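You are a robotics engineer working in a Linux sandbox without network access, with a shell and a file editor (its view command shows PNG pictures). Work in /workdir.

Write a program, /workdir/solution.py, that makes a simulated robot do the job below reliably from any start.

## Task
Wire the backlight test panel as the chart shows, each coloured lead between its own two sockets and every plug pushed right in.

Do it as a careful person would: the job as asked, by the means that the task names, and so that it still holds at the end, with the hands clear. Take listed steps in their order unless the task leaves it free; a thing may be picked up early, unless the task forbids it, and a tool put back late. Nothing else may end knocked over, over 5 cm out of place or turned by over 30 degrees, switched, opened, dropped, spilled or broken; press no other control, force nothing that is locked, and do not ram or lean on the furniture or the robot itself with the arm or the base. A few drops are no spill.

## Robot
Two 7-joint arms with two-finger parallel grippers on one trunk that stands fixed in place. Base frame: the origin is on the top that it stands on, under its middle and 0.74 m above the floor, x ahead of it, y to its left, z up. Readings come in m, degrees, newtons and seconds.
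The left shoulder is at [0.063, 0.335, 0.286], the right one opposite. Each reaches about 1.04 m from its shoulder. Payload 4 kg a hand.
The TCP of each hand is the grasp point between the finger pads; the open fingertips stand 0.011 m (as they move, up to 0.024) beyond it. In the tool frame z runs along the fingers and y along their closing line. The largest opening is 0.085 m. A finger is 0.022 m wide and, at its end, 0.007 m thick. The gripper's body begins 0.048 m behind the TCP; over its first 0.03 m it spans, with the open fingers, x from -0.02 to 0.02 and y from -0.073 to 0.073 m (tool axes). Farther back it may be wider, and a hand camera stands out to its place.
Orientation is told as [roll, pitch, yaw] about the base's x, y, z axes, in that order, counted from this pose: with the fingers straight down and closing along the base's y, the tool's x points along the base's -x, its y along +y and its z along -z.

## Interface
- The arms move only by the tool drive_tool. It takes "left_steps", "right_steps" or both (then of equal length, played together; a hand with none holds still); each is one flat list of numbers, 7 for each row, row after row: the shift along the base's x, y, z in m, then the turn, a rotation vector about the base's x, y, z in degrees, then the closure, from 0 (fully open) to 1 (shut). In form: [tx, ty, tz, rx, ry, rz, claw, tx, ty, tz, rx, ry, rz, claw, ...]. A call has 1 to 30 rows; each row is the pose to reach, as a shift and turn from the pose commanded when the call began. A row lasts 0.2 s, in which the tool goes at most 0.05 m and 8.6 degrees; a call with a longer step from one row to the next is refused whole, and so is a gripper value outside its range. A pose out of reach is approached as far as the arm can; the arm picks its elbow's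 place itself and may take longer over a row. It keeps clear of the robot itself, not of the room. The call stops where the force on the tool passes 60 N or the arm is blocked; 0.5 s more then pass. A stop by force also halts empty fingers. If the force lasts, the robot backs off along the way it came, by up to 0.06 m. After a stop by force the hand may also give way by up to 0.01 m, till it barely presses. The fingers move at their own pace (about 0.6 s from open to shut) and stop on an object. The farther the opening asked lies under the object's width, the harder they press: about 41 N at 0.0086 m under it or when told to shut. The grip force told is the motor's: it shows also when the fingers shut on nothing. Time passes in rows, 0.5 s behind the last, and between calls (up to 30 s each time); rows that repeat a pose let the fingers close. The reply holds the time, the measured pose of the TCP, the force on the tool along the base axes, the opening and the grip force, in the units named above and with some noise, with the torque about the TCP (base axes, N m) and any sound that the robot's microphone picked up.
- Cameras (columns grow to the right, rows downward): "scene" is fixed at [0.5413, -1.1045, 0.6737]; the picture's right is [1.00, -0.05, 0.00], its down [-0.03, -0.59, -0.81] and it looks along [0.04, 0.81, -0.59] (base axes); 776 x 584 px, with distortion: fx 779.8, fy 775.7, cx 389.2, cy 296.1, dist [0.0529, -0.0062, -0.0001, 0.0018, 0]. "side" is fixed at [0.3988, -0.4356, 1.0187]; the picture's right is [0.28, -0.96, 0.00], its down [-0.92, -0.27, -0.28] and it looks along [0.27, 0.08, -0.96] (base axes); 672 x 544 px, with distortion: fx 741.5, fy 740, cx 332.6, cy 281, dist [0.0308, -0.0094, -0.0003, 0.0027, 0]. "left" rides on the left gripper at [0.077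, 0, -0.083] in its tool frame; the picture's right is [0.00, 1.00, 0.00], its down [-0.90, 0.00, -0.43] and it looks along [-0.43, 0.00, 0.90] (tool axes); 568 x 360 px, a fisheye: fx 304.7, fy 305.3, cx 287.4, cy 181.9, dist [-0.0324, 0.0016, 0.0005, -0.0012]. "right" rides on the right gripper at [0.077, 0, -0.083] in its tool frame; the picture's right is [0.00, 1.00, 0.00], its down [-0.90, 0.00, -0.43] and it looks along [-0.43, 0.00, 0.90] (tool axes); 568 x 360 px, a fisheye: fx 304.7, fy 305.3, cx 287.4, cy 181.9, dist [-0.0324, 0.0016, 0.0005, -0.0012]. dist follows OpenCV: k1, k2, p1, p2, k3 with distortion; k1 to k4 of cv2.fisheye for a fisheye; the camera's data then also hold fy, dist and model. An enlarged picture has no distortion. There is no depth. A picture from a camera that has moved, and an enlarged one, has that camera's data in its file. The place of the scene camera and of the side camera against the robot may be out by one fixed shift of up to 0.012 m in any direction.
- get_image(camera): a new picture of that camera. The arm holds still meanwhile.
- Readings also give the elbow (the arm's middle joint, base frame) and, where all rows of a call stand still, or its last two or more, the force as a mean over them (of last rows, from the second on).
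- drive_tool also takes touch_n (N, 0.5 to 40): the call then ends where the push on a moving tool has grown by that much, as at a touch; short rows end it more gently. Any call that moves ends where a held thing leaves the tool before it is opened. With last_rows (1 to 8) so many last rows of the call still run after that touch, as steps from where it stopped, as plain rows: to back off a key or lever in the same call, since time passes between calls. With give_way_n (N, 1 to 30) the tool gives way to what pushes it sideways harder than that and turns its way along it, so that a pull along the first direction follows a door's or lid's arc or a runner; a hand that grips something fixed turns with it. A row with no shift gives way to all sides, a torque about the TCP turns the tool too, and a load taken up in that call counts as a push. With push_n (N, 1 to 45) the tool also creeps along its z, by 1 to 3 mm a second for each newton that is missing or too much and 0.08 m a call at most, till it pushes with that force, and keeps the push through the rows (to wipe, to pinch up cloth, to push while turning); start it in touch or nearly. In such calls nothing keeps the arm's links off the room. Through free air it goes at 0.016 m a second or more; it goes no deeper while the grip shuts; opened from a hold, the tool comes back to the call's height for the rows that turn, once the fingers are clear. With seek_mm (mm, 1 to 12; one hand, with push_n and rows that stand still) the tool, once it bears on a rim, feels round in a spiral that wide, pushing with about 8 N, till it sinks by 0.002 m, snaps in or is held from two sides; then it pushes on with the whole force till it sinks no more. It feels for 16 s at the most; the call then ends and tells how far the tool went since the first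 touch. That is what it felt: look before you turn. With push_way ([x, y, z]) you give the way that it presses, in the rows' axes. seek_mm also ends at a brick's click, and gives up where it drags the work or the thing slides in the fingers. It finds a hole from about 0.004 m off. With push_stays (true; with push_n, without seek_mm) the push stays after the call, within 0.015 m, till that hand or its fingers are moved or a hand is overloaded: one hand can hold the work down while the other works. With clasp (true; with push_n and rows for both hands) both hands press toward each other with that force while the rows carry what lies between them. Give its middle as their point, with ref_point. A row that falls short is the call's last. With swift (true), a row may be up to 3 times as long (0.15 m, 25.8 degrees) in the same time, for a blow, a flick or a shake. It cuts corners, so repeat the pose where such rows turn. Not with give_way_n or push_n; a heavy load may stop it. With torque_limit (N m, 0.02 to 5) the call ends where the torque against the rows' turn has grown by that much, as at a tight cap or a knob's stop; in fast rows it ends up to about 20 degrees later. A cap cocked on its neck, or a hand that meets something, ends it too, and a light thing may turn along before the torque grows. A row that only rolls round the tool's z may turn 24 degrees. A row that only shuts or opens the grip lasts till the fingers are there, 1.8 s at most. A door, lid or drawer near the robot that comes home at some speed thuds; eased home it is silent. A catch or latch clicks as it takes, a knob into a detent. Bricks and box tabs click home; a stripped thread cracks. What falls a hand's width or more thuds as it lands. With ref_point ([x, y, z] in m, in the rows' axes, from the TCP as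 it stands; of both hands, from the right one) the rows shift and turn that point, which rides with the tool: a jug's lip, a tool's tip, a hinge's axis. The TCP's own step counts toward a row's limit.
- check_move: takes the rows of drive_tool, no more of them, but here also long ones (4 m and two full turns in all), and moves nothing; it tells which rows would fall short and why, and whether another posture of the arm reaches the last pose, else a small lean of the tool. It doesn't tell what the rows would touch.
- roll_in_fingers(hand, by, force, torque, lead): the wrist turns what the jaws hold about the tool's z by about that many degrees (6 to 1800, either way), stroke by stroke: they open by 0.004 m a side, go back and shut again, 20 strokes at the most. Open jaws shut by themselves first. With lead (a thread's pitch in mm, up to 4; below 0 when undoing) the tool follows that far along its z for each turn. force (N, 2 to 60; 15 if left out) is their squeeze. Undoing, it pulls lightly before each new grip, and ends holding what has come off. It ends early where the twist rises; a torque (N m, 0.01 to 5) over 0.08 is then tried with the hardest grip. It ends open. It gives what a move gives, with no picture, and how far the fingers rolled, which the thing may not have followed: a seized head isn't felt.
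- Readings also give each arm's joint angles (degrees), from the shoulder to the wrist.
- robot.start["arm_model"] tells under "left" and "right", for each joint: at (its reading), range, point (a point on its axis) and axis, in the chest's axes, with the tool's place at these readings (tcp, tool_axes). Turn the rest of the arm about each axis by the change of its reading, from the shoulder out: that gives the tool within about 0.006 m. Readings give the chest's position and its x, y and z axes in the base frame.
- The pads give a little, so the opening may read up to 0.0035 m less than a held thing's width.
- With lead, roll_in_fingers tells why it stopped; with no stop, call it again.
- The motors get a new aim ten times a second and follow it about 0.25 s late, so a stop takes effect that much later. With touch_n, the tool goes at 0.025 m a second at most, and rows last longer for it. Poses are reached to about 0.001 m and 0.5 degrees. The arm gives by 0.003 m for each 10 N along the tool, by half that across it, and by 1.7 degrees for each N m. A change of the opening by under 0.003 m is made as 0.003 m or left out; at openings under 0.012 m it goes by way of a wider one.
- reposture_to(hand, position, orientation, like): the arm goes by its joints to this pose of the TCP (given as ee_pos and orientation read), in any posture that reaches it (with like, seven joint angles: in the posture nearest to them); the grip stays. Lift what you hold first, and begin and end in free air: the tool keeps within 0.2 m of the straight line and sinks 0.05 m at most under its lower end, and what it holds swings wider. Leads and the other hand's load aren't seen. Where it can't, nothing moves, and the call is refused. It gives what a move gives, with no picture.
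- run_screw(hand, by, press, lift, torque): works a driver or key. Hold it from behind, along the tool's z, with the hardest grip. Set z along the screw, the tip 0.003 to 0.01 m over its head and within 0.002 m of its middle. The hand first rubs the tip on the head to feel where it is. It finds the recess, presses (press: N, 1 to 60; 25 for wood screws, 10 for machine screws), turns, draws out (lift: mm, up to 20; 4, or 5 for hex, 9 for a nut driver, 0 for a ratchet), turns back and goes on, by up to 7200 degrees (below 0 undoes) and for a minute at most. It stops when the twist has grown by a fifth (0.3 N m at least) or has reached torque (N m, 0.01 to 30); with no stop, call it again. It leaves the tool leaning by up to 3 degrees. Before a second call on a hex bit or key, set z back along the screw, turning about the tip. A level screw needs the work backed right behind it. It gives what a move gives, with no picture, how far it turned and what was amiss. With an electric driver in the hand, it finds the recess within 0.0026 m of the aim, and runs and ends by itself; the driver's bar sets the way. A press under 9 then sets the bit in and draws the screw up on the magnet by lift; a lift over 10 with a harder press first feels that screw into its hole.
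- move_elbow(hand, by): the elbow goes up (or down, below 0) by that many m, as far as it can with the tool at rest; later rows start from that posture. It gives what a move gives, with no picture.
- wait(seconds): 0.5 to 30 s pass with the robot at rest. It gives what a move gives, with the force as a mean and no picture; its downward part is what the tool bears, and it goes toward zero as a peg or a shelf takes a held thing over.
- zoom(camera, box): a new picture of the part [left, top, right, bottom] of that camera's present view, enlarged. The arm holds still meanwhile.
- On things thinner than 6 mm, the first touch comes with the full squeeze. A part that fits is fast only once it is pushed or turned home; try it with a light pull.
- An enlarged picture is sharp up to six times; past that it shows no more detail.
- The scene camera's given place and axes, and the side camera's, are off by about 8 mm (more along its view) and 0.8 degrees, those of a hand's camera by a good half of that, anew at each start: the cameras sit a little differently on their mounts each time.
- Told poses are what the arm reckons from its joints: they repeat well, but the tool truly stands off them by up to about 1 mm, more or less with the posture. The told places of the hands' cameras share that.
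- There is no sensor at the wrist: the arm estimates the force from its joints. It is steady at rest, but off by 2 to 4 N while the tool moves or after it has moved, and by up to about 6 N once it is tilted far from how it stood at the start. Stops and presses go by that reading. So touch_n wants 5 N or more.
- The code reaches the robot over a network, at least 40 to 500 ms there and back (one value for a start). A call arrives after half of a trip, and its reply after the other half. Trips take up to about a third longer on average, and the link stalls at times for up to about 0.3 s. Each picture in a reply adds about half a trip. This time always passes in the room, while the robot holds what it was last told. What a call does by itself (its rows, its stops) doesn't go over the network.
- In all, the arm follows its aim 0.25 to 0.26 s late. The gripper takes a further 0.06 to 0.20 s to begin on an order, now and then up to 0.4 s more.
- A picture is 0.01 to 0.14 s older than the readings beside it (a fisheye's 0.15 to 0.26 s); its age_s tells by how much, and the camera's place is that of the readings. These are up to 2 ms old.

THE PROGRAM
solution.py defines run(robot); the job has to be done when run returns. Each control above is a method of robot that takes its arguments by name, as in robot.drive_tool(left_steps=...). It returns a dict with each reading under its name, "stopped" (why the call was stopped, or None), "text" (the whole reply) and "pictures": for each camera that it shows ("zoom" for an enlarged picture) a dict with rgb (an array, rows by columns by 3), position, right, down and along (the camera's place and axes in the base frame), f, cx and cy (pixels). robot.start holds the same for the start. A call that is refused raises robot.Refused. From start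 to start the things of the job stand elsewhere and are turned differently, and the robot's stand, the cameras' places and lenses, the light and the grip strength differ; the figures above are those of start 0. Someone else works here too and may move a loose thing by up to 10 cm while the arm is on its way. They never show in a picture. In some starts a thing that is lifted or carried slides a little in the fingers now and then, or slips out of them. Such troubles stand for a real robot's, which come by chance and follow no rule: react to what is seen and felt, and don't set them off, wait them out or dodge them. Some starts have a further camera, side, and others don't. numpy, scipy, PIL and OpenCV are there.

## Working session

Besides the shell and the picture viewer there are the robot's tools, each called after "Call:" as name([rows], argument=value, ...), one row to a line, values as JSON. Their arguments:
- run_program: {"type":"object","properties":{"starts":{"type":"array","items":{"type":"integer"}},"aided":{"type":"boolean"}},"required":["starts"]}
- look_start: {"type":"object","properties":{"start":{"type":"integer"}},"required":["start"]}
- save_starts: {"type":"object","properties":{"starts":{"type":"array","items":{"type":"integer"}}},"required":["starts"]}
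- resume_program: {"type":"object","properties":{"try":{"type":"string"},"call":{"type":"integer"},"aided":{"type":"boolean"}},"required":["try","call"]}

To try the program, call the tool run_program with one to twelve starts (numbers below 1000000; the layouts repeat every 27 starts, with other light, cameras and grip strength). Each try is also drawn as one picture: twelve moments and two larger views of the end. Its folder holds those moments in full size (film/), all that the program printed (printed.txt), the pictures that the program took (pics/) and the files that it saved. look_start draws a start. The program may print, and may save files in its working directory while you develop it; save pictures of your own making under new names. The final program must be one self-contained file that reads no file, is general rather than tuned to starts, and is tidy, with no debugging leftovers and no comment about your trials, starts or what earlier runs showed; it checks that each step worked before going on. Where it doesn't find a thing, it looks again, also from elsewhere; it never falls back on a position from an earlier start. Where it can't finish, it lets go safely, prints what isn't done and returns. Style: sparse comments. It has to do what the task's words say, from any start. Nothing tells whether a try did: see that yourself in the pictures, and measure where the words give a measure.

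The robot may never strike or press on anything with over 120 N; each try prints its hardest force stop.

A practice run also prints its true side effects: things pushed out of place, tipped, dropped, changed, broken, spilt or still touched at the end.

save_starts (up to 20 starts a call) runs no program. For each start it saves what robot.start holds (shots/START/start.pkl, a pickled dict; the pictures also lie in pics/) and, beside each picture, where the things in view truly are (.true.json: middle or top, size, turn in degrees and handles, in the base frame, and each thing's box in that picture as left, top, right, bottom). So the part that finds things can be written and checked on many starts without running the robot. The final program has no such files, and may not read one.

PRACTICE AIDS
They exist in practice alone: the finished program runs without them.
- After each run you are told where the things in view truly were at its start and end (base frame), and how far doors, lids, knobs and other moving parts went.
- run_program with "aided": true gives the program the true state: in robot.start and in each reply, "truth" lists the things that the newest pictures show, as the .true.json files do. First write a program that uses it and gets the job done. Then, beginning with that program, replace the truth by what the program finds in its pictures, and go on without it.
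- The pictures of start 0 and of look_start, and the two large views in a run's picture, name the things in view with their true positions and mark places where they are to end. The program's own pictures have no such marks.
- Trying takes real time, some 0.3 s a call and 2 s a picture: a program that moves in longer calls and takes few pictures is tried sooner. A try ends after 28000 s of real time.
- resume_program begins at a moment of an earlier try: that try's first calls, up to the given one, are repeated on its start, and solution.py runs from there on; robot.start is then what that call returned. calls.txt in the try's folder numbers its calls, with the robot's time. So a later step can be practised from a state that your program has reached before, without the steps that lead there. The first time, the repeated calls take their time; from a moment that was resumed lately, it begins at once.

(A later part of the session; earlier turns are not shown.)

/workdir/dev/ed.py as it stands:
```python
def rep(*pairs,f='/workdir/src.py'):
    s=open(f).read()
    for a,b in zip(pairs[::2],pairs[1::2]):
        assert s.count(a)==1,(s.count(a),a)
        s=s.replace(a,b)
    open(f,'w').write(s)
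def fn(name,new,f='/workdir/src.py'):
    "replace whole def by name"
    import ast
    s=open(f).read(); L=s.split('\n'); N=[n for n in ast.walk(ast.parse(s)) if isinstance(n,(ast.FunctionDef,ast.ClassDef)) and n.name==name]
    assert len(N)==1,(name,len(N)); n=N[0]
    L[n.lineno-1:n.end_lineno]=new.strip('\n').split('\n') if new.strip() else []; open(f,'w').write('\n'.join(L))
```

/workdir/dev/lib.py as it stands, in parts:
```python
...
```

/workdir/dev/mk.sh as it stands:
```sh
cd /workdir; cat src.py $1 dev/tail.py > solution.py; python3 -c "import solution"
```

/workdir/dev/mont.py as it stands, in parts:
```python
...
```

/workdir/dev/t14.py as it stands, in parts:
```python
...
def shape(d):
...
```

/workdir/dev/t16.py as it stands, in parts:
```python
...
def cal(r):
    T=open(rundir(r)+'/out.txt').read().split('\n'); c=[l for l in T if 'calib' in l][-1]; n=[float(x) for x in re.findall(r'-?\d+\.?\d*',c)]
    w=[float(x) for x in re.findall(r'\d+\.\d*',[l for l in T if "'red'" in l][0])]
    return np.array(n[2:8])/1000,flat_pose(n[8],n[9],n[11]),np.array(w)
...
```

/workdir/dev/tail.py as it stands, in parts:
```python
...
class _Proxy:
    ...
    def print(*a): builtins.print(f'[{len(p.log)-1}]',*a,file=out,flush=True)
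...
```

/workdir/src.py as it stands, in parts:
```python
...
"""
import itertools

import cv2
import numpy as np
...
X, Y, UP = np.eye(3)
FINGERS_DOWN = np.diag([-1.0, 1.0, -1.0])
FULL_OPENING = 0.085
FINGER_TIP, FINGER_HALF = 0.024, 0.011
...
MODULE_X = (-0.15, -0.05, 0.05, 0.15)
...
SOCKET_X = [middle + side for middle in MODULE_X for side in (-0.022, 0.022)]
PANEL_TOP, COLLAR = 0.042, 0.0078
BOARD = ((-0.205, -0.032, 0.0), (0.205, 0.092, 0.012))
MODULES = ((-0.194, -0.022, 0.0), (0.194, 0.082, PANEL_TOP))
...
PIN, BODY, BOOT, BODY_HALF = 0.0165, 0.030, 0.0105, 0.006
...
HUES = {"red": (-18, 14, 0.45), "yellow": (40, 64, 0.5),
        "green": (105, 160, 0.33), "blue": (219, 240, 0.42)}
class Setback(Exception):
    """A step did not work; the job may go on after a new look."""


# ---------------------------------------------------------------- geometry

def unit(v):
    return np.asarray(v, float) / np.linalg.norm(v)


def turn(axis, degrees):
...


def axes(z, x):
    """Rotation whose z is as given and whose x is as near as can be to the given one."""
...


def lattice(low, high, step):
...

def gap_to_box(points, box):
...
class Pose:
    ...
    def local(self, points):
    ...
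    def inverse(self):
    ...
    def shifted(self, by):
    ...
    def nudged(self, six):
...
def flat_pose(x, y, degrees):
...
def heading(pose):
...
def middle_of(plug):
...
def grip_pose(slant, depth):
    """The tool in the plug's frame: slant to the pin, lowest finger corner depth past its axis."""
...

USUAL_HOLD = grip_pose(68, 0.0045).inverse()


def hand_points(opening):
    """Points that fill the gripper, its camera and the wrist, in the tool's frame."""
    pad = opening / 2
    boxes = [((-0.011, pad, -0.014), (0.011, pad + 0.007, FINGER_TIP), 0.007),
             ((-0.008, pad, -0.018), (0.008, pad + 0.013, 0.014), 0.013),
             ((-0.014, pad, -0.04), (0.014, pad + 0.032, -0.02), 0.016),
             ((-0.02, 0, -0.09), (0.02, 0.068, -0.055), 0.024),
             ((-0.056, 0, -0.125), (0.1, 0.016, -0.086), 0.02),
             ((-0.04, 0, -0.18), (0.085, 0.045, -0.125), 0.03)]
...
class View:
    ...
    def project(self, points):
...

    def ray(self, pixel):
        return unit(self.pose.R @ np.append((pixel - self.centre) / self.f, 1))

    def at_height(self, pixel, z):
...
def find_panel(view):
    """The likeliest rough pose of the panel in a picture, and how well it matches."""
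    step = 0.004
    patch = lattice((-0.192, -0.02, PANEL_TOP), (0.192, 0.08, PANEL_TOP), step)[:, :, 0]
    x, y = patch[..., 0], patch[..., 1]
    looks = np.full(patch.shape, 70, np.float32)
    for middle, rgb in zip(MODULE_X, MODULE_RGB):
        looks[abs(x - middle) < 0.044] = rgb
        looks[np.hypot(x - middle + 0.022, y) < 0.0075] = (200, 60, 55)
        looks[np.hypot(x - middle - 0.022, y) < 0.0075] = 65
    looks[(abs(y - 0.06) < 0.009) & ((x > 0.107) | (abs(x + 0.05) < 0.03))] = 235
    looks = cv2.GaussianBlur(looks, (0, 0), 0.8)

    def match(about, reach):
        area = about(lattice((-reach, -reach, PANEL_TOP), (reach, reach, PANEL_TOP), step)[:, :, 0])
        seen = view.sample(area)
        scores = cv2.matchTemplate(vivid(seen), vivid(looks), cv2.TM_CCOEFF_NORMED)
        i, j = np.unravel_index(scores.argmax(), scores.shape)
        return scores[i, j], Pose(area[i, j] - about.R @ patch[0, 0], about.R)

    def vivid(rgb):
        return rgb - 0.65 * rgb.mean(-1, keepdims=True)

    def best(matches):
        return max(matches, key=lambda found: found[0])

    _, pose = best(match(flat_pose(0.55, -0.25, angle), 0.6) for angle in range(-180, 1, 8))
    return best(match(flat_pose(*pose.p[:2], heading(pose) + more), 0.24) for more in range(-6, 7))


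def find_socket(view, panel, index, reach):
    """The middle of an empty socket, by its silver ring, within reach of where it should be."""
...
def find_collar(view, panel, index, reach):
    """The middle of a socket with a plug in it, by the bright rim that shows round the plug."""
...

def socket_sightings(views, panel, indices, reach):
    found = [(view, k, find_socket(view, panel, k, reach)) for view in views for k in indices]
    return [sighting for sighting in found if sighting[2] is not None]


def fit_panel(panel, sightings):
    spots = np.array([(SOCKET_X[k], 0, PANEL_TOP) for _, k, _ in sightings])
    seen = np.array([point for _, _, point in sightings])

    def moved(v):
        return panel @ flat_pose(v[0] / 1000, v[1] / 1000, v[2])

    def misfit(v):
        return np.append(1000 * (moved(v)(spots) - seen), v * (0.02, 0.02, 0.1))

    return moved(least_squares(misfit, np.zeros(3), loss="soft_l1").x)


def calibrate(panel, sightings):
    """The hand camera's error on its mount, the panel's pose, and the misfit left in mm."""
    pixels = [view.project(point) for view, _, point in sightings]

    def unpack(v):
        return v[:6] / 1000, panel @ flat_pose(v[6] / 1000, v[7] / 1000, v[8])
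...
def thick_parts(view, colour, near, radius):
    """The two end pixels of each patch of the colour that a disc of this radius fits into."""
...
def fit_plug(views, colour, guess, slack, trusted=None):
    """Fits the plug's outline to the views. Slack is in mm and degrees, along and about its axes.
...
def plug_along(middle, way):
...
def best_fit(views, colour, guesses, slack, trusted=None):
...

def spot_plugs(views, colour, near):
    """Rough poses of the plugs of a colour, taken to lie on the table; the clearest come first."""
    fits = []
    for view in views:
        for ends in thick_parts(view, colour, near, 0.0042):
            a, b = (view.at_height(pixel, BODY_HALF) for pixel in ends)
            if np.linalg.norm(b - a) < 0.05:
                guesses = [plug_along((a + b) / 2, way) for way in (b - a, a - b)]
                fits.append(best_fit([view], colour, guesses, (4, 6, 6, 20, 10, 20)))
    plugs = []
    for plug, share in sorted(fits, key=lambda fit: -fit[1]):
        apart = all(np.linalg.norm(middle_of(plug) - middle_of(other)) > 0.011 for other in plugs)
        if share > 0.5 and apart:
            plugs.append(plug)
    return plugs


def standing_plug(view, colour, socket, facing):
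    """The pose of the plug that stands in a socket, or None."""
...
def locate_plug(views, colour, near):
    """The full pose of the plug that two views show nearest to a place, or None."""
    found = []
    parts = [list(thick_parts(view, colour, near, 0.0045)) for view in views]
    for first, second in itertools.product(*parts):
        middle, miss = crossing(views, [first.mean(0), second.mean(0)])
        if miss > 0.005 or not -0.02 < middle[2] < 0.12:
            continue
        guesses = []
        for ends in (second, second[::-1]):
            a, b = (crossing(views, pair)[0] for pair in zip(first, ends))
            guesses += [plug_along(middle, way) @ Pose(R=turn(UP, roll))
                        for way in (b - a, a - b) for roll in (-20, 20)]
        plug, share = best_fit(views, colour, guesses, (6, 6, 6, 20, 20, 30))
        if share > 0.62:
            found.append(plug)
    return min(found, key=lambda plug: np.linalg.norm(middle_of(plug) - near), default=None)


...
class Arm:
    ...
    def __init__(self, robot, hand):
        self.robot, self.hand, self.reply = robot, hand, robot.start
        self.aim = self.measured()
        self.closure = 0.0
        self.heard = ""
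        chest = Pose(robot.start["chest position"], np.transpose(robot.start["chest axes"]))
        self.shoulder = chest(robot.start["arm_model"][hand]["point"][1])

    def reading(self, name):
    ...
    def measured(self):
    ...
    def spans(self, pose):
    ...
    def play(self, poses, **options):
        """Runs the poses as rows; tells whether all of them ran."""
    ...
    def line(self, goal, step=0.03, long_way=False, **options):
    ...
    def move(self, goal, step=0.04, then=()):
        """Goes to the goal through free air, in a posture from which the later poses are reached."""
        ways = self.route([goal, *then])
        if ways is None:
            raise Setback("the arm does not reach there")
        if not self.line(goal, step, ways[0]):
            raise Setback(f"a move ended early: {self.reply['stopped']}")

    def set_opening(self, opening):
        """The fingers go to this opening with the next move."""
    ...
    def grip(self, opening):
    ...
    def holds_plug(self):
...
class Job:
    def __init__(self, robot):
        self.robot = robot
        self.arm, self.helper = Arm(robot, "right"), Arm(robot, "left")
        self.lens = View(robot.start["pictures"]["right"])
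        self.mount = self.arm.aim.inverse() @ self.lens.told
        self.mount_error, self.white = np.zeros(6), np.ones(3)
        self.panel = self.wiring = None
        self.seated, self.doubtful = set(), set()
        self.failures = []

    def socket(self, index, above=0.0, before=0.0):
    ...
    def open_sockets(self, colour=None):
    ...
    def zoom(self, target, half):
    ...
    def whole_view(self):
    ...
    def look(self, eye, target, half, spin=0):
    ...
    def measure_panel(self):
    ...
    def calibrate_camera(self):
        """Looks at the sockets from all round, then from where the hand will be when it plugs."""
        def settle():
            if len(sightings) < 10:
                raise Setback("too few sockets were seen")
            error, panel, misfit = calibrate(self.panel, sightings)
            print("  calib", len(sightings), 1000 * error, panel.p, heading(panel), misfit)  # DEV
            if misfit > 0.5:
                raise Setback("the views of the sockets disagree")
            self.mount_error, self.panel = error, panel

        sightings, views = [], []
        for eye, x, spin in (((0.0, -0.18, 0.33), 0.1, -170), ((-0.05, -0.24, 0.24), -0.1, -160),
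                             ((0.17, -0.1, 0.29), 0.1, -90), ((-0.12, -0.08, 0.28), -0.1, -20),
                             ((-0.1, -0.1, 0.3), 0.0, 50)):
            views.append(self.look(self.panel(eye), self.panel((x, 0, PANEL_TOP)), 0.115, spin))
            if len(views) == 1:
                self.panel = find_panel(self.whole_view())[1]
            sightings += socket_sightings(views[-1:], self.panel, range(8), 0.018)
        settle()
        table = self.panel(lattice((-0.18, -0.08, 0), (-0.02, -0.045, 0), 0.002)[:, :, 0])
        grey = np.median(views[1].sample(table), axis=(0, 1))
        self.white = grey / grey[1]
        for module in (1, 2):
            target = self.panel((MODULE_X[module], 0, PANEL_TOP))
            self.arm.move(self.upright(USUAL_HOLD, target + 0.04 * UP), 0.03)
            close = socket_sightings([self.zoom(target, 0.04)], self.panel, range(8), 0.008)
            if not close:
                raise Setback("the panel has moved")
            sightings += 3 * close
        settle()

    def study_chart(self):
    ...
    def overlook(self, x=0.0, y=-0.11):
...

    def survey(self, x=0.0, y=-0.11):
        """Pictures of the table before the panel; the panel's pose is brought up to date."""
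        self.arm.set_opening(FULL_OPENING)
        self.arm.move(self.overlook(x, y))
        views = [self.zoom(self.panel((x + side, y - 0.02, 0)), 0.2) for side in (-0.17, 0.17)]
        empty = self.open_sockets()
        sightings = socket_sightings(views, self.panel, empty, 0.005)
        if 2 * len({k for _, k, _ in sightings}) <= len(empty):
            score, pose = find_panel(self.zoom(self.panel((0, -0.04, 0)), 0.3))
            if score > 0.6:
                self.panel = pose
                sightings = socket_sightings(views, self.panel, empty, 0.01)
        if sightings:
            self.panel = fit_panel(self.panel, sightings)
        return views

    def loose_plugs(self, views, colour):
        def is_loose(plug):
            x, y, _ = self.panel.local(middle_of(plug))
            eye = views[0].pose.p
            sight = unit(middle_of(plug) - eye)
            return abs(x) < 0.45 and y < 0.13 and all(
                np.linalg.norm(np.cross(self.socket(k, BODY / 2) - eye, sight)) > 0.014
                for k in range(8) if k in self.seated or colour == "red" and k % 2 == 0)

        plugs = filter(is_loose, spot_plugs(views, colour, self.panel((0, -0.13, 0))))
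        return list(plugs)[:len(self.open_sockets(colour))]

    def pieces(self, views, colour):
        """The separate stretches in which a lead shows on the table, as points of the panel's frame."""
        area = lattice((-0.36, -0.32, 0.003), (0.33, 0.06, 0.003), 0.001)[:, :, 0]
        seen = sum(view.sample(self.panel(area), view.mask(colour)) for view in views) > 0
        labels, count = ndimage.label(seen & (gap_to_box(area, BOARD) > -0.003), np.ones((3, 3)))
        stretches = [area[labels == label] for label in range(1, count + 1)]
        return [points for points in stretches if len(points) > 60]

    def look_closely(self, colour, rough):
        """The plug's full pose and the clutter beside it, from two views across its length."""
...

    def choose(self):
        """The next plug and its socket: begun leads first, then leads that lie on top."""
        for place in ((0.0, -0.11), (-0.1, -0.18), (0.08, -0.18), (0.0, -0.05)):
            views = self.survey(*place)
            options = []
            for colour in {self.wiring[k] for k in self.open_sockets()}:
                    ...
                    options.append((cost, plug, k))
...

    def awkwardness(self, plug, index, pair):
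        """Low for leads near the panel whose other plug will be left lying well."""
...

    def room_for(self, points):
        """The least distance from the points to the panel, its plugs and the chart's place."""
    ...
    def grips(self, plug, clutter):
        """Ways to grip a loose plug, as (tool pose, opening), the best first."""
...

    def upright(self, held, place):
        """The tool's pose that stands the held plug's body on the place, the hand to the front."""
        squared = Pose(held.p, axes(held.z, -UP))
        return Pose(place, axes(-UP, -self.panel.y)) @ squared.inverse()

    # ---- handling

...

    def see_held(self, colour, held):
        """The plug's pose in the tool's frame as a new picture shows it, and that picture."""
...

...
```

```bash
cd /workdir/dev && python3 - <<'E'
from ed import *
rep('''    """A step did not work; the job may go on after a new look."""
''','''    """A step did not work; the job may go on after a new look."""


class OutOfReach(Setback):
    """A move was not begun."""
''','raise Setback("the arm does not reach there")','raise OutOfReach("the arm does not reach there")',
'''    _, pose = best(match(flat_pose(0.55''','''    _, pose = best(match(flat_pose(0.55''')
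fn('socket_sightings','''
def socket_sightings(views, panel, reach, filled=()):
    found = [(view, k, (find_collar if k in filled else find_socket)(view, panel, k, reach))
             for view in views for k in range(8) if view.shows(panel((SOCKET_X[k], 0, PANEL_TOP)))]
    return [sighting for sighting in found if sighting[2] is not None]
''')
fn('fit_panel','''
def fit_panel(panel, sightings):
    """The panel's pose by its sockets, or None unless four of them agree."""
    if len(sightings) < 4:
        return None
    spots = np.array([(SOCKET_X[k], 0, PANEL_TOP) for _, k, _ in sightings])
    seen = np.array([point for _, _, point in sightings])

    def moved(v):
        return panel @ flat_pose(v[0] / 1000, v[1] / 1000, v[2])

    def misfit(v):
        return np.append(1000 * (moved(v)(spots) - seen), v * (0.02, 0.02, 0.1))

    pose = moved(least_squares(misfit, np.zeros(3), loss="soft_l1", f_scale=0.5).x)
    agree = np.linalg.norm(pose(spots) - seen, axis=1) < 0.002
    return pose if len(set(spots[agree, 0])) >= 4 else None
''')
rep("socket_sightings(views[-1:], self.panel, range(8), 0.018)","socket_sightings(views[-1:], self.panel, 0.018)",
"socket_sightings([self.zoom(target, 0.04)], self.panel, range(8), 0.008)","socket_sightings([self.zoom(target, 0.04)], self.panel, 0.008)",
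"if misfit > 0.5:","if misfit > 1.0:",
'''    def ray(self, pixel):''','''    def shows(self, point):
        pixel = self.project(point)
        return np.all((pixel > 0) & (pixel < self.rgb.shape[1::-1]))

    def ray(self, pixel):''')
fn('spot_plugs','''
def spot_plugs(views, colour, near):
    """Rough poses of what may be plugs of a colour lying on the table, and how well each fits."""
    fits = []
    for view in views:
        for ends in thick_parts(view, colour, near, 0.0042):
            a, b = (view.at_height(pixel, BODY_HALF) for pixel in ends)
            if np.linalg.norm(b - a) < 0.05:
                guesses = [plug_along((a + b) / 2, way) for way in (b - a, a - b)]
                fits.append(best_fit([view], colour, guesses, (4, 6, 6, 20, 10, 20)))
    plugs = []
    for plug, share in sorted(fits, key=lambda fit: -fit[1]):
        if all(np.linalg.norm(middle_of(plug) - middle_of(other)) > 0.011 for other, _ in plugs):
            plugs.append((plug, share))
    return plugs
''')
s=open('../src.py').read()
a=s.index("    def survey(self"); b=s.index("    def pieces(self")
s=s[:a]+'''    def survey(self, x=0.0, y=-0.11):
        """Looks over the table, and brings the places of the panel and the cords up to date."""
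        self.arm.set_opening(FULL_OPENING)
        self.arm.move(self.overlook(x, y))
        views = [self.zoom(self.panel((x + side, y + 0.01, 0)), 0.2) for side in (-0.17, 0.17)]
        panel = fit_panel(self.panel, socket_sightings(views, self.panel, 0.005, self.seated))
        if panel is None:
            _, rough = find_panel(self.whole_view())
            panel = fit_panel(rough, socket_sightings(views, rough, 0.008, self.seated))
        if panel is None:
            raise Setback("the panel's sockets are not in sight")
        self.panel = panel
        self.cords = {colour: self.pieces(views, colour) for colour in HUES}
        return views

    def loose_plugs(self, views, colour):
        """The likeliest places of a lead's loose plugs, each with a doubt of 0 or more."""
        eye = views[0].pose.p
        known = [self.socket(k, BODY / 2) for k in self.seated if self.wiring[k] == colour]
        if colour == "red":
            known += list(self.panel(RED_MARKS))
        found = []
        for plug, share in spot_plugs(views, colour, self.panel((0, -0.13, 0))):
            x, y, _ = self.panel.local(middle_of(plug))
            sight = unit(middle_of(plug) - eye)
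            doubt = 20 * max(0, 0.65 - share)
            doubt += 1.5 * sum(np.linalg.norm(middle_of(plug) - p) < 0.02 for p in self.failures)
            doubt += 6 * any(np.linalg.norm(np.cross(p - eye, sight)) < 0.011 for p in known)
            if abs(x) < 0.45 and y < 0.14 and share > 0.25:
                found.append((plug, doubt))
        return sorted(found, key=lambda plug: plug[1])[:len(self.open_sockets(colour))]

'''+s[b:]
a=s.index("    def choose(self"); b=s.index("    def awkwardness")
s=s[:a]+'''    def pinned(self, colour):
        """Whether the lead's cord runs under the panel's board."""
        ends = sum(gap_to_box(piece, BOARD).min() < 0.011 for piece in self.cords[colour])
        return ends > 1 and len(self.open_sockets(colour)) == 2

    def choose(self, views):
        """The next plug and its socket: begun leads first, then leads that lie on top."""
        options = []
        for colour in HUES:
            found, sockets = self.loose_plugs(views, colour), self.open_sockets(colour)
            pair = [plug for plug, doubt in found if doubt < 3]
            covered = len(self.cords[colour]) - 1 if len(sockets) == 2 else -3
            for (plug, doubt), k in itertools.product(found, sockets):
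                cost = doubt + covered + self.awkwardness(plug, k, pair) + len(sockets) - len(pair)
                options.append((cost, plug, k))
        if not options:
            raise Setback("no loose plug is in sight")
        return min(options, key=lambda option: option[0])[1:]

'''+s[b:]
a=s.index("    # ---- handling"); b=s.index("    def see_held")
s=s[:a]+'''    def free_spots(self, colour, anchor, held):
        """Tool poses that lay the held plug on the open table, its cord toward the anchor."""
        others = [piece[::20] for name in set(HUES) - {colour} for piece in self.cords[name]]
        others = self.panel(np.vstack(others + [(0, 0, 0)]))
        options = []
        for place in self.panel(lattice((-0.22, -0.2, 0.01), (0.22, -0.1, 0.01), 0.02).reshape(-1, 3)):
            way = (place - anchor) * (1, 1, 0)
            tool = plug_along(place, way) @ squared(held).inverse()
            tool = tool.shifted(max(0, 0.003 - tool(hand_points(0.026))[:, 2].min()) * UP)
            if self.arm.spans(tool) and self.room_for(tool(hand_points(0.026))) > 0.005:
                crowded = max(0, 0.04 - np.linalg.norm(others - place, axis=1).min())
                cost = 2 * crowded + 3 * max(0, abs(np.linalg.norm(way) - 0.2) - 0.03)
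                options.append((cost + 0.1 * np.linalg.norm(tool.p - self.arm.aim.p), tool))
        return [tool for _, tool in sorted(options, key=lambda option: option[0])]

    # ---- handling

    def grasp(self, colour, plug, clutter, later):
        """Grips the plug, in a posture from which the arm reaches the poses later(tool, held)."""
        tried = []
        for tool, opening in self.grips(plug, clutter):
            if len(tried) > 8 or any(np.trace(tool.R.T @ other.R) > 2.985 for other in tried):
                continue
            tried.append(tool)
            held = tool.inverse() @ plug
            self.arm.set_opening(opening)
            with suppress(OutOfReach):
                self.arm.move(raised(tool, 0.11), then=[tool, *later(tool, held)])
                break
        else:
            raise OutOfReach(f"there is no room to grip a {colour} plug")
        self.arm.line(raised(tool, 0.03))
        view = self.zoom(middle_of(plug), 0.035)
        again, share = fit_plug([view], colour, plug, (1, 1, 1, 3, 3, 5))
        moved = middle_of(again) - middle_of(plug)
        print("  pre", share, (1000 * moved).round(1), opening)  # DEV
        if share < 0.5 or np.linalg.norm(moved) > 0.004:
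            raise Setback(f"a {colour} plug has moved")
        self.arm.line(tool.shifted((moved @ tool.y) * tool.y * (1, 1, 0)), 0.008)
        self.arm.grip(0)
        if not self.arm.holds_plug():
            raise Setback(f"the fingers missed a {colour} plug")
        self.held = held

    def pick(self, colour, plug, clutter, index):
        self.grasp(colour, plug, clutter, lambda tool, held: [
            raised(tool, 0.11), self.upright(held, self.socket(index, 0.06, 0.05)),
            self.upright(held, self.socket(index))])
        high = raised(self.arm.aim, 0.11)
        if not self.arm.line(high, 0.015, touch_n=7) or not self.arm.holds_plug():
            raise Setback(f"a {colour} plug did not come up freely")
        behind = self.panel.local(high.p)[1] + 0.06
        if behind > 0.01:
            self.arm.line(high.shifted(-behind * self.panel.y), 0.02)

    def put_down(self, colour, anchor):
        clear = self.panel.local(self.arm.aim.p)
        self.arm.line(Pose(self.panel((clear[0], min(clear[1], -0.07), max(clear[2], 0.12))),
                           self.arm.aim.R), 0.015, touch_n=8)
        for tool in self.free_spots(colour, anchor, self.held)[:5]:
            with suppress(OutOfReach):
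                self.arm.move(raised(tool, 0.1), 0.025, then=[tool])
                self.arm.line(raised(tool, 0.03), 0.02)
                self.arm.line(tool, 0.005, touch_n=6)
                break
        self.let_go()

    def let_go(self):
        """Opens the fingers and draws the hand back and up."""
        self.arm.grip(max(0.022, self.arm.reading("opening")))
        self.arm.line(self.arm.aim.shifted(-0.05 * self.arm.aim.z), 0.012)
        self.arm.line(self.arm.aim.shifted(0.08 * UP - 0.03 * self.arm.aim.z))

    def draw_out(self, colour, views):
        """Draws a cord that runs under the board to the front, by the plug beside the board."""
        found = [plug for plug, doubt in self.loose_plugs(views, colour) if doubt < 3]
        if not found:
            raise Setback(f"no {colour} plug is in sight")
        rough = max(found, key=lambda plug: abs(self.panel.local(plug.p)[0]))
        plug, clutter = self.look_closely(colour, rough)
        here = self.panel.local(middle_of(plug))
        piece = min(self.cords[colour], key=lambda points: np.linalg.norm(points - here, axis=1).min())
        root = np.clip(piece[gap_to_box(piece, BOARD).argmin()], *BOARD)
        way = unit((0.25 * np.sign(here[0]), -1, 0))

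        def drawn(stroke):
            place = root + (np.linalg.norm(here - root) + stroke) * way + 0.015 * UP
            return self.panel @ plug_along(place, way)

        self.grasp(colour, plug, clutter, lambda _, held: [drawn(0) @ held.inverse()])
        self.arm.line(self.arm.aim.shifted(0.012 * UP), 0.006)
        self.arm.move(drawn(-0.005) @ self.held.inverse(), 0.008)
        self.arm.line(drawn(0.05) @ self.held.inverse(), 0.004, touch_n=20)
        print("  draw", self.panel.R.T @ self.arm.reading("contact_force"), self.arm.reply["stopped"])  # DEV
        self.arm.line(self.arm.measured().shifted(-0.003 * self.panel.R @ way - 0.006 * UP), 0.004)
        self.let_go()

    def restore_panel(self, place):
        """Eases each end of the panel that has come forward back to where it stood."""
        for x in (-0.17, 0.17):
            spot = (x, MODULES[0][1], 0.03)
            stroke = self.panel.local(place(spot))[1] - spot[1]
            if stroke > 0.006:
                R = axes(0.35 * self.panel.y - UP, self.panel.y)
                touch = Pose(self.panel(spot) - R @ (FINGER_HALF, 0, FINGER_TIP), R)
                self.arm.set_opening(0)
                self.arm.move(touch.shifted(0.08 * UP - 0.02 * self.panel.y), then=[touch])
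                self.arm.line(touch.shifted(-0.01 * self.panel.y), 0.015)
                self.arm.line(touch.shifted((stroke + 0.006) * self.panel.y), 0.004, touch_n=22)
                self.arm.line(self.arm.measured().shifted(-0.012 * self.panel.y), 0.01)
                self.arm.line(self.arm.aim.shifted(0.1 * UP))
                self.survey()

    def free_lead(self, colour, views):
        """The panel rides along when the cord is drawn, and slides off it when pushed back."""
        place = self.panel
        for _ in range(5):
            self.draw_out(colour, views)
            self.survey()
            print("drawn", place.local(self.panel.p).round(3), round(heading(self.panel) - heading(place), 1), self.pinned(colour))  # DEV
            self.restore_panel(place)
            views = self.survey()
            print("restored", place.local(self.panel.p).round(3), round(heading(self.panel) - heading(place), 1), self.pinned(colour))  # DEV
            if not self.pinned(colour):
                break
        self.freed.add(colour)
        if not self.seated:
            self.calibrate_camera()

'''+s[b:]
a=s.index("    def see_held")
s=s[:a]+'''    def see_held(self, colour, half):
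        """Takes a picture of the held plug, and brings its pose in the tool's frame up to date."""
        if not self.arm.holds_plug():
            raise Setback(f"a {colour} plug slipped out")
        view = self.zoom((self.arm.aim @ self.held)(-UP * 0.004), half)
        tool = view.told @ self.mount.inverse()
        guess = tool @ squared(self.held)
        plug, share = fit_plug([view], colour, guess, (1, 1, 1, 2, 6, 5), clear_of_pads)
        if share < 0.85:
            slid = [guess.nudged((0, 0, shift, 0, tilt, 0))
                    for shift in (-0.006, 0, 0.006) for tilt in (-0.25, 0, 0.25)]
            plug, share = max((plug, share + 0.1),
                              best_fit([view], colour, slid, (4, 1, 4, 3, 12, 20), clear_of_pads),
                              key=lambda fit: fit[1])
        print("  held", round(share, 2), (1000 * guess.local(plug.p)).round(1), Rotation.from_matrix(guess.R.T @ plug.R).as_rotvec(degrees=True).round(1), self.arm.reading("opening"))  # DEV
        if share < 0.55:
            raise Setback(f"a {colour} plug sits badly in the fingers")
        self.held = tool.inverse() @ plug
        return view

    def insert(self, colour, index):
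        self.arm.move(self.upright(self.held, self.socket(index, 0.06, 0.05)), 0.025,
                      then=[self.upright(self.held, self.socket(index))])
        if not socket_sightings([self.see_held(colour, 0.06)], self.panel, 0.004, self.seated):
            raise Setback("the panel has moved")
        self.doubtful.add(index)
        for _ in range(3):
            self.arm.line(self.upright(self.held, self.socket(index, PIN + 0.012, -0.003)), 0.012)
            hole = find_socket(self.see_held(colour, 0.03), self.panel, index, 0.005)
            print("  hole", None if hole is None else (1000 * self.panel.R.T @ (hole - self.socket(index))).round(1))  # DEV
            home = self.upright(self.held, self.socket(index) if hole is None else hole)
            if self.enter(home):
                if self.press_home(home):
                    self.doubtful.remove(index)
                    self.seated.add(index)
                return self.let_go()
        raise Setback(f"a {colour} plug did not find its socket")

    def enter(self, home):
        """Sets the pin into the socket, feeling for it if it lands on the rim."""
        def is_in():
            print("  enter", (1000 * self.panel.R.T @ (self.arm.measured().p - home.p)).round(1), self.arm.heard, str(self.arm.reply["stopped"])[30:60])  # DEV
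            return self.arm.measured().p[2] - home.p[2] < PIN - 0.005

        self.arm.heard = ""
        self.arm.line(home.shifted((PIN + 0.003) * UP), 0.005)
        self.arm.line(home.shifted(0.005 * UP), 0.002, touch_n=16)
        if not is_in() and self.arm.holds_plug():
            self.arm.line(Pose(self.arm.measured().p + 0.001 * UP, home.R), 0.004)
            self.arm.play([self.arm.aim] * 2, push_n=12, push_way=[0, 0, -1], seek_mm=4)
            self.arm.aim = self.arm.measured()
        return is_in() and self.arm.holds_plug()

    def press_home(self, home):
        """Pushes harder step by step till the plug snaps home; tells whether it did."""
        start = Pose(self.arm.measured().p, home.R)
        depth, step, force = 0.0, 0.007, 0.0
        while force < 42 and depth < 0.045:
            snapped = "snap" in self.arm.heard
            depth += step
            # The wrist gives under the push; leaning against that keeps the pin from binding.
            lean = turn(self.panel.x, -0.04 * (force + 8))
            ran = self.arm.line(Pose(start.p - depth * UP, lean @ start.R), 0.003)
            force = self.arm.reading("contact_force")[2]
            print("  push", round(1000 * depth), (1000 * self.panel.R.T @ (self.arm.measured().p - home.p)).round(1), (self.panel.R.T @ Rotation.from_matrix(self.arm.measured().R @ home.R.T).as_rotvec(degrees=True)).round(1), (self.panel.R.T @ self.arm.reading("contact_force")).round(), self.arm.heard, self.arm.reply["stopped"] or "")  # DEV
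            if not ran or snapped or ("snap" in self.arm.heard and force > 18):
                break
            step = 0.004
        self.arm.line(Pose(self.arm.measured().p, home.R), 0.008)
        return "snap" in self.arm.heard

    def push_again(self, index, plug):
        """Takes a plug that stands proud by its boot, eases it and presses on its shoulders."""
        tool = self.upright(USUAL_HOLD, plug.p)
        corner = plug((0, 0, -BODY - 0.002)) + 0.002 * self.panel.y
        tool = tool.shifted(corner - tool((-FINGER_HALF, 0, FINGER_TIP)))
        proud = plug.p[2] - PANEL_TOP
        self.arm.set_opening(0.022)
        self.arm.move(tool.shifted(0.05 * UP - 0.08 * tool.z), then=[tool])
        self.arm.line(tool.shifted(-0.04 * tool.z))
        self.arm.line(tool, 0.008)
        self.arm.grip(0)
        if proud < 0.0035:
            self.arm.line(tool.shifted(0.009 * UP), 0.003)
            self.arm.line(tool, 0.003)
        self.arm.heard = ""
        self.press_home(tool.shifted(-proud * UP))
        self.let_go()

    def plug_in(self, index, views):
        """The pose of the plug that the pictures show in a socket, the middle one of them."""
        collars = [(view, find_collar(view, self.panel, index, 0.003)) for view in views]
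        found = [standing_plug(view, self.wiring[index], collar, self.panel.y)
                 for view, collar in collars if collar is not None]
        print("  insp", index, [None if p is None else round(1000 * (p.p[2] - PANEL_TOP), 1) for p in found])  # DEV
        found = sorted(filter(None, found), key=lambda plug: plug.p[2])
        return found[(len(found) - 1) // 2] if found else None

    def inspect(self):
        """Looks how the doubtful plugs stand in their sockets, and pushes those that are proud."""
        def is_home(index):
            limit = 0.001 if self.pushed.count(index) < 2 else 0.003
            return standing[index] is not None and standing[index].p[2] - PANEL_TOP < limit

        for module, x in enumerate(MODULE_X):
            standing = {k: None for k in self.doubtful if k // 2 == module}
            views = []
            for eye in ((0.03, -0.18, 0.23), (0.09, -0.16, 0.25), (-0.05, -0.15, 0.27)):
                if all(map(is_home, standing)):
                    break
                with suppress(OutOfReach):
                    views.append(self.look(self.panel(eye + x * X), self.panel((x, 0, 0.06)), 0.05))
                    standing = {k: self.plug_in(k, views) for k in standing}
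            for k, plug in standing.items():
                self.seated.discard(k)
                if plug is not None:
                    self.seated.add(k)
                if plug is None or is_home(k):
                    self.doubtful.remove(k)
                else:
                    self.pushed.append(k)
                    self.push_again(k, plug)

    def plug_next(self, views):
        rough, index = self.choose(views)
        colour = self.wiring[index]
        print(colour, index, self.panel.local(rough.p).round(3), "panel", self.panel.p[:2].round(3), round(heading(self.panel), 1))  # DEV
        mates = [self.socket(k) for k in self.seated if self.wiring[k] == colour]
        try:
            self.pick(colour, *self.look_closely(colour, rough), index)
            self.insert(colour, index)
        except Setback as setback:
            print("FAILED", setback)  # DEV
            self.failures.append(middle_of(rough))
            if self.arm.holds_plug():
                self.put_down(colour, mates[0] if mates else rough(-0.25 * UP))
            raise

    def next_step(self, views):
        """Does what the table calls for next; tells whether the job is done and checked."""
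        pinned = [colour for colour in HUES if self.pinned(colour) and colour not in self.freed]
        if self.doubtful:
            self.inspect()
        elif pinned:
            self.free_lead(pinned[0], views)
        elif self.open_sockets():
            self.plug_next(views)
        else:
            self.doubtful = set(range(8))
            self.inspect()
            return not self.doubtful and not self.open_sockets()
        return False

    def prepare(self):
        aside = self.helper.shoulder + (0.33, -0.05, 0.1)
        self.helper.move(Pose(aside, turn(UP, 20) @ FINGERS_DOWN))
        self.measure_panel()
        self.study_chart()
        print(self.wiring, self.white)  # DEV

    def wire(self):
        outlooks = ((0.0, -0.11), (-0.1, -0.17), (0.1, -0.17), (0.0, -0.04))
        setbacks = 0
        for _ in range(18):
            try:
                if self.next_step(self.survey(*outlooks[setbacks // 2 % len(outlooks)])):
                    return
                setbacks = 0
            except Setback as setback:
                print(f"Trying again: {setback}.")
                setbacks += 1
                self.withdraw()

    def withdraw(self):
        if self.arm.closure > 0 and self.arm.aim.p[2] < 0.14:
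            self.let_go()


def run(robot):
    job = Job(robot)
    job.prepare()
    job.wire()
    job.survey()
'''
s=s.replace('''USUAL_HOLD = grip_pose(68, 0.0045).inverse()
''','''USUAL_HOLD = grip_pose(68, 0.0045).inverse()


def squared(held):
    """A plug's pose in the tool's frame once the pads have centred it and turned it flat."""
    return Pose(held.p * (1, 0, 1), axes(held.z * (1, 0, 1), -UP))


def raised(tool, by):
    return tool.shifted(by * unit(UP - tool.z))
''').replace("import itertools\n","import itertools\nfrom contextlib import suppress\n")
s=s.replace('''        squared = Pose(held.p, axes(held.z, -UP))
        return Pose(place, axes(-UP, -self.panel.y)) @ squared.inverse()''','''        return Pose(place, axes(-UP, -self.panel.y)) @ Pose(held.p, axes(held.z, -UP)).inverse()''')
s=s.replace('''BOARD = (''','''RED_MARKS = [(x, 0, PANEL_TOP) for x in SOCKET_X[::2]] + [(x, 0.062, PANEL_TOP) for x in (-0.173, -0.155)]
BOARD = (''',1)
s=s.replace('''        self.heard = ""
        for first''','''        for first''')
s=s.replace('''        self.panel = self.wiring = None
        self.seated, self.doubtful = set(), set()
        self.failures = []
''','''        self.panel = self.wiring = self.cords = self.held = None
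        self.seated, self.doubtful, self.freed = set(), set(), set()
        self.failures, self.pushed = [], []
''')
open('../src.py','w').write(s)
E
cat > rep.py <<'E'
# rep.py RUNNO [v]: summary of runs
from lib import *
import re
for d in sorted(glob.glob(f'/workdir/runs/{sys.argv[1]}*'),key=lambda d:int(d.split('start')[-1])):
    T=open(d+'/out.txt').read().split('\n'); print('==',d.split('/')[-1]); line=''
    for j,l in enumerate(T):
        m=re.match(r'\[(\d+)\] (red|blue|green|yellow) (\d)',l)
        if m: line+=f' {m[1]}:{m[2][0]}{m[3]}'
        elif '  push' in l:
            if '  push' not in T[j+1]:
                v=[[float(x) for x in g.split()] for g in re.findall(r'\[([^\]]*)\]',l)[1:4]]
                line+=f"({v[0][2]:.0f}mm,{v[2][2]:.0f}N{'' if 'snap' in l else ' NOSNAP'})"
        elif '  enter' in l: line+='S' if 'sank' in l else ''
        elif '  held' in l:
            v=[[float(x) for x in g.split()] for g in re.findall(r'\[([^\]]*)\]',l)[1:3]]
            if np.linalg.norm(v[0])>4 or np.linalg.norm(v[1])>10 or float(l.split()[2])<0.8: line+=f'<slid {l.split()[2]} {np.linalg.norm(v[0]):.0f}mm {np.linalg.norm(v[1]):.0f}d>'
        elif 'hole None' in l: line+='<nohole>'
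        elif '  insp' in l:
            g=l.split('insp ')[1].replace('np.float64','').replace('(','').replace(')','').replace(' ','')
            if not re.fullmatch(r'\d\[(-\d\.\d|0\.\d)\]',g): line+=' i'+g
        elif any(x in l for x in ('  pre','  hole','  calib',"'red'",'FAILED')) or not l: pass
        else: print(line+'\n  '+l[:170] if line else '  '+l[:170]); line=''
    print(line)
E
cd .. && sh dev/mk.sh && python3 -m pyflakes src.py
```

```text
python3.13: No module named pyflakes
```

Call:
run_program(starts=[6,7,8,24], aided=true)

```text
start 6: the program ran to its end; ended at 325 s after 342 calls; force stops 0; side effects: none; picture: runs/015_start6/film.png
truly, at the start (base frame, m): red patch lead middle [0.722, -0.446, 0.003]; red banana plug middle [0.582, -0.336, 0.006], turned 109.0 degrees; red banana plug middle [0.862, -0.557, 0.006], turned 121.0 degrees; yellow patch lead middle [0.603, -0.234, 0.003]; yellow banana plug middle [0.517, -0.077, 0.006], turned 119.0 degrees; yellow banana plug middle [0.69, -0.39, 0.006], turned 111.0 degrees; green patch lead middle [0.529, -0.382, 0.003]; green banana plug middle [0.419, -0.241, 0.006], turned 90.0 degrees; green banana plug middle [0.639, -0.522, 0.006], turned 83.0 degrees; blue patch lead middle [0.605, -0.432, 0.003]; blue banana plug middle [0.484, -0.3, 0.006], turned -148.0 degrees; blue banana plug middle [0.728, -0.561, 0.006], turned 145.0 degrees
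truly, at the end (base frame, m): red patch lead middle [0.722, -0.446, 0.003]; red banana plug middle [0.582, -0.336, 0.006], turned 126.0 degrees; red banana plug middle [0.862, -0.557, 0.006], turned 133.0 degrees; yellow patch lead middle [0.584, -0.238, 0.003]; yellow banana plug middle [0.455, -0.236, 0.008], turned 49.0 degrees; yellow banana plug middle [0.681, -0.375, 0.006], turned 115.0 degrees; green patch lead middle [0.525, -0.385, 0.003]; green banana plug middle [0.398, -0.264, 0.006], turned -146.0 degrees; green banana plug middle [0.639, -0.522, 0.006], turned 94.0 degrees; blue patch lead middle [0.605, -0.432, 0.003]; blue banana plug middle [0.484, -0.3, 0.006], turned -148.0 degrees; blue banana plug middle [0.728, -0.561, 0.006], turned 145.0 degrees; backlight test panel middle [0.703, -0.277, 0.028], turned -44.0 degrees
EXC

start 7: the program ran to its end; ended at 483 s after 547 calls; force stops 0; side effects: none; picture: runs/015_start7/film.png
truly, at the start (base frame, m): red patch lead middle [0.595, -0.433, 0.003]; red banana plug middle [0.463, -0.312, 0.006], turned 123.0 degrees; red banana plug middle [0.726, -0.554, 0.006], turned 129.0 degrees; yellow patch lead middle [0.741, -0.381, 0.002]; yellow banana plug middle [0.584, -0.295, 0.006], turned 129.0 degrees; yellow banana plug middle [0.897, -0.467, 0.007], turned 152.0 degrees; green patch lead middle [0.5, -0.433, 0.003]; green banana plug middle [0.376, -0.304, 0.006], turned 120.0 degrees; green banana plug middle [0.624, -0.561, 0.006], turned 116.0 degrees; blue patch lead middle [0.565, -0.306, 0.003]; blue banana plug middle [0.438, -0.182, 0.006], turned 159.0 degrees; blue banana plug middle [0.692, -0.431, 0.006], turned 169.0 degrees
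truly, at the end (base frame, m): red patch lead middle [0.649, -0.196, 0.134]; red banana plug middle [0.575, -0.172, 0.054], turned 45.0 degrees; red banana plug middle [0.646, -0.242, 0.054], turned 135.0 degrees; yellow patch lead middle [0.741, -0.381, 0.002]; yellow banana plug middle [0.584, -0.295, 0.006], turned 128.0 degrees; yellow banana plug middle [0.897, -0.467, 0.007], turned 152.0 degrees; green patch lead middle [0.764, -0.337, 0.137]; green banana plug middle [0.716, -0.313, 0.054], turned 134.0 degrees; green banana plug middle [0.818, -0.415, 0.054], turned -135.0 degrees; blue patch lead middle [0.698, -0.269, 0.13]; blue banana plug middle [0.606, -0.203, 0.054], turned 45.0 degrees; blue banana plug middle [0.747, -0.344, 0.054], turned -135.0 degrees; backlight test panel middle [0.718, -0.272, 0.028], turned -45.0 degrees; wiring chart middle [0.837, -0.153, 0.133], turned -45.0 degrees

start 8: the program ran to its end; ended at 508 s after 324 calls; force stops 0; side effects: none; picture: runs/015_start8/film.png
truly, at the start (base frame, m): red patch lead middle [0.575, -0.4, 0.004]; red banana plug middle [0.455, -0.268, 0.006], turned -47.0 degrees; red banana plug middle [0.696, -0.532, 0.006], turned 101.0 degrees; yellow patch lead middle [0.625, -0.322, 0.003]; yellow banana plug middle [0.514, -0.182, 0.006], turned 147.0 degrees; yellow banana plug middle [0.736, -0.461, 0.006], turned 153.0 degrees; green patch lead middle [0.506, -0.326, 0.003]; green banana plug middle [0.427, -0.166, 0.006], turned 110.0 degrees; green banana plug middle [0.584, -0.486, 0.006], turned 85.0 degrees; blue patch lead middle [0.668, -0.424, 0.003]; blue banana plug middle [0.543, -0.296, 0.006], turned 158.0 degrees; blue banana plug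 middle [0.792, -0.552, 0.006], turned 166.0 degrees; wiring chart middle [0.831, -0.14, 0.133], turned -44.0 degrees; backlight test panel middle [0.744, -0.312, 0.028], turned -45.0 degrees
truly, at the end (base frame, m): red patch lead middle [0.672, -0.235, 0.091]; red banana plug middle [0.601, -0.213, 0.054], turned 45.0 degrees; red banana plug middle [0.672, -0.283, 0.054], turned -135.0 degrees; yellow patch lead middle [0.758, -0.344, 0.087]; yellow banana plug middle [0.703, -0.314, 0.054], turned 47.0 degrees; yellow banana plug middle [0.814, -0.424, 0.054], turned 50.0 degrees; green patch lead middle [0.759, -0.392, 0.084]; green banana plug middle [0.743, -0.354, 0.054], turned 46.0 degrees; green banana plug middle [0.845, -0.455, 0.054], turned -135.0 degrees; blue patch lead middle [0.722, -0.296, 0.132]; blue banana plug middle [0.632, -0.244, 0.054], turned 45.0 degrees; blue banana plug middle [0.774, -0.384, 0.054], turned -134.0 degrees; backlight test panel middle [0.744, -0.313, 0.028], turned -45.0 degrees

start 24: the program ran to its end; ended at 417 s after 359 calls; force stops 0; side effects: none; picture: runs/015_start24/film.png
truly, at the start (base frame, m): red patch lead middle [0.501, -0.333, 0.004]; red banana plug middle [0.388, -0.195, 0.006], turned -165.0 degrees; red banana plug middle [0.611, -0.474, 0.006], turned 80.0 degrees; yellow patch lead middle [0.765, -0.389, 0.003]; yellow banana plug middle [0.607, -0.305, 0.006], turned -179.0 degrees; yellow banana plug middle [0.923, -0.472, 0.006], turned 154.0 degrees; green patch lead middle [0.644, -0.487, 0.005]; green banana plug middle [0.477, -0.476, 0.006], turned 45.0 degrees; green banana plug middle [0.802, -0.565, 0.006], turned -145.0 degrees; blue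 patch lead middle [0.547, -0.386, 0.003]; blue banana plug middle [0.387, -0.307, 0.006], turned 168.0 degrees; blue banana plug middle [0.707, -0.465, 0.006], turned 165.0 degrees
truly, at the end (base frame, m): red patch lead middle [0.622, -0.195, 0.149]; red banana plug middle [0.568, -0.174, 0.054], turned 45.0 degrees; red banana plug middle [0.639, -0.244, 0.054], turned -131.0 degrees; yellow patch lead middle [0.765, -0.389, 0.003]; yellow banana plug middle [0.607, -0.305, 0.006], turned -179.0 degrees; yellow banana plug middle [0.923, -0.472, 0.006], turned 154.0 degrees; green patch lead middle [0.752, -0.345, 0.141]; green banana plug middle [0.711, -0.314, 0.054], turned 135.0 degrees; green banana plug middle [0.813, -0.415, 0.054], turned -135.0 degrees; blue patch lead middle [0.661, -0.258, 0.11]; blue banana plug middle [0.599, -0.205, 0.054], turned 135.0 degrees; blue banana plug middle [0.742, -0.345, 0.054], turned -134.0 degrees; backlight test panel middle [0.712, -0.273, 0.028], turned -45.0 degrees
```

```bash
cd /workdir/dev; python3 rep.py 015
```

```text
== 015_start6
  [50]   draw [ 3.4824  7.558  -4.1   ] None
  [58] drawn [ 0.003 -0.004  0.   ] 1.3 True
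  [72] restored [ 0.001 -0.001  0.   ] 0.1 True
  [88]   draw [ 6.3903  7.1892 -3.6   ] None
  [97] drawn [ 0.009 -0.022  0.   ] 6.7 True
  [108] Trying again: the panel's sockets are not in sight.
  [113] Trying again: the panel's sockets are not in sight.
  [118] Trying again: the panel's sockets are not in sight.
  [123] Trying again: the panel's sockets are not in sight.
  [128] Trying again: the panel's sockets are not in sight.
  [133] Trying again: the panel's sockets are not in sight.
  [154]   draw [ 4.9878  8.1518 -2.2   ] None
  [163] drawn [ 0.006 -0.022  0.   ] 6.7 True
  [174] Trying again: the panel's sockets are not in sight.
  [195]   draw [ 5.1832  9.7844 -1.6   ] None
  [204] drawn [ 0.006 -0.022  0.   ] 6.7 True
  [215] Trying again: the panel's sockets are not in sight.
  [220] Trying again: the panel's sockets are not in sight.
  [225] Trying again: the panel's sockets are not in sight.
  [230] Trying again: the panel's sockets are not in sight.
  [235] Trying again: the panel's sockets are not in sight.
  [240] Trying again: the panel's sockets are not in sight.
  [245] Trying again: the panel's sockets are not in sight.
  [266]   draw [ 4.5933  8.2439 -3.8   ] None
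  [275] drawn [ 0.006 -0.022  0.   ] 7.0 True
  [286] Trying again: the panel's sockets are not in sight.
  [307]   draw [ 4.982   6.6618 -2.    ] None
  [316] drawn [ 0.006 -0.022  0.   ] 6.7 True
  [327] Trying again: the panel's sockets are not in sight.
  [332] Trying again: the panel's sockets are not in sight.
  [337] Trying again: the panel's sockets are not in sight.
  [342] Traceback (most recent call last):
    File "solution.py", line 1196, in run
      try: _run(p)
           ~~~~^^^
    File "solution.py", line 1161, in run
      job.survey()
      ~~~~~~~~~~^^
    File "solution.py", line 722, in survey
      raise Setback("the panel's sockets are not in sight")
  <run_path>.Setback: the panel's sockets are not in sight

== 015_start7
  [60] Trying again: there is no room to grip a yellow plug.
  [90] Trying again: there is no room to grip a yellow plug.
 94:b1(0mm,25N)
  [152] Trying again: there is no room to grip a yellow plug.
  [182] Trying again: there is no room to grip a yellow plug.
 186:b5(0mm,14N)
  [243] Trying again: there is no room to grip a yellow plug.
  [273] Trying again: there is no room to grip a yellow plug.
 277:r0(1mm,18N)
  [334] Trying again: there is no room to grip a yellow plug.
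  [364] Trying again: there is no room to grip a yellow plug.
 368:r2(0mm,16N)
  [425] Trying again: there is no room to grip a yellow plug.
  [455] Trying again: there is no room to grip a yellow plug.
 459:g7(0mm,18N)
  [501] Trying again: there is no room to grip a yellow plug.
  [511] Trying again: there is no room to grip a yellow plug.
 515:g4(0mm,20N)
== 015_start8
 34:b5(-2mm,21N) 68:b1(-1mm,23N) 102:y3(-1mm,14N) 136:y6(-2mm,22N) 171:r0(-0mm,21N) 203:r2(-2mm,20N) 236:g4(-1mm,16N) 274:g7(-3mm,18N)
== 015_start24
  [44] Trying again: there is no room to grip a yellow plug.
  [62] Trying again: there is no room to grip a yellow plug.
 66:g7(-1mm,18N)
  [106] Trying again: there is no room to grip a yellow plug.
  [116] Trying again: there is no room to grip a yellow plug.
 120:g4(-1mm,19N)
  [159] Trying again: there is no room to grip a yellow plug.
  [169] Trying again: there is no room to grip a yellow plug.
 173:r0(-0mm,16N)
  [211] Trying again: there is no room to grip a yellow plug.
  [221] Trying again: there is no room to grip a yellow plug.
 225:r2(1mm,16N)
  [262] Trying again: there is no room to grip a yellow plug.
  [272] Trying again: there is no room to grip a yellow plug.
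 276:b5(-0mm,15N)
  [314] Trying again: there is no room to grip a yellow plug.
  [324] Trying again: there is no room to grip a yellow plug.
 328:b1(-0mm,17N)
```

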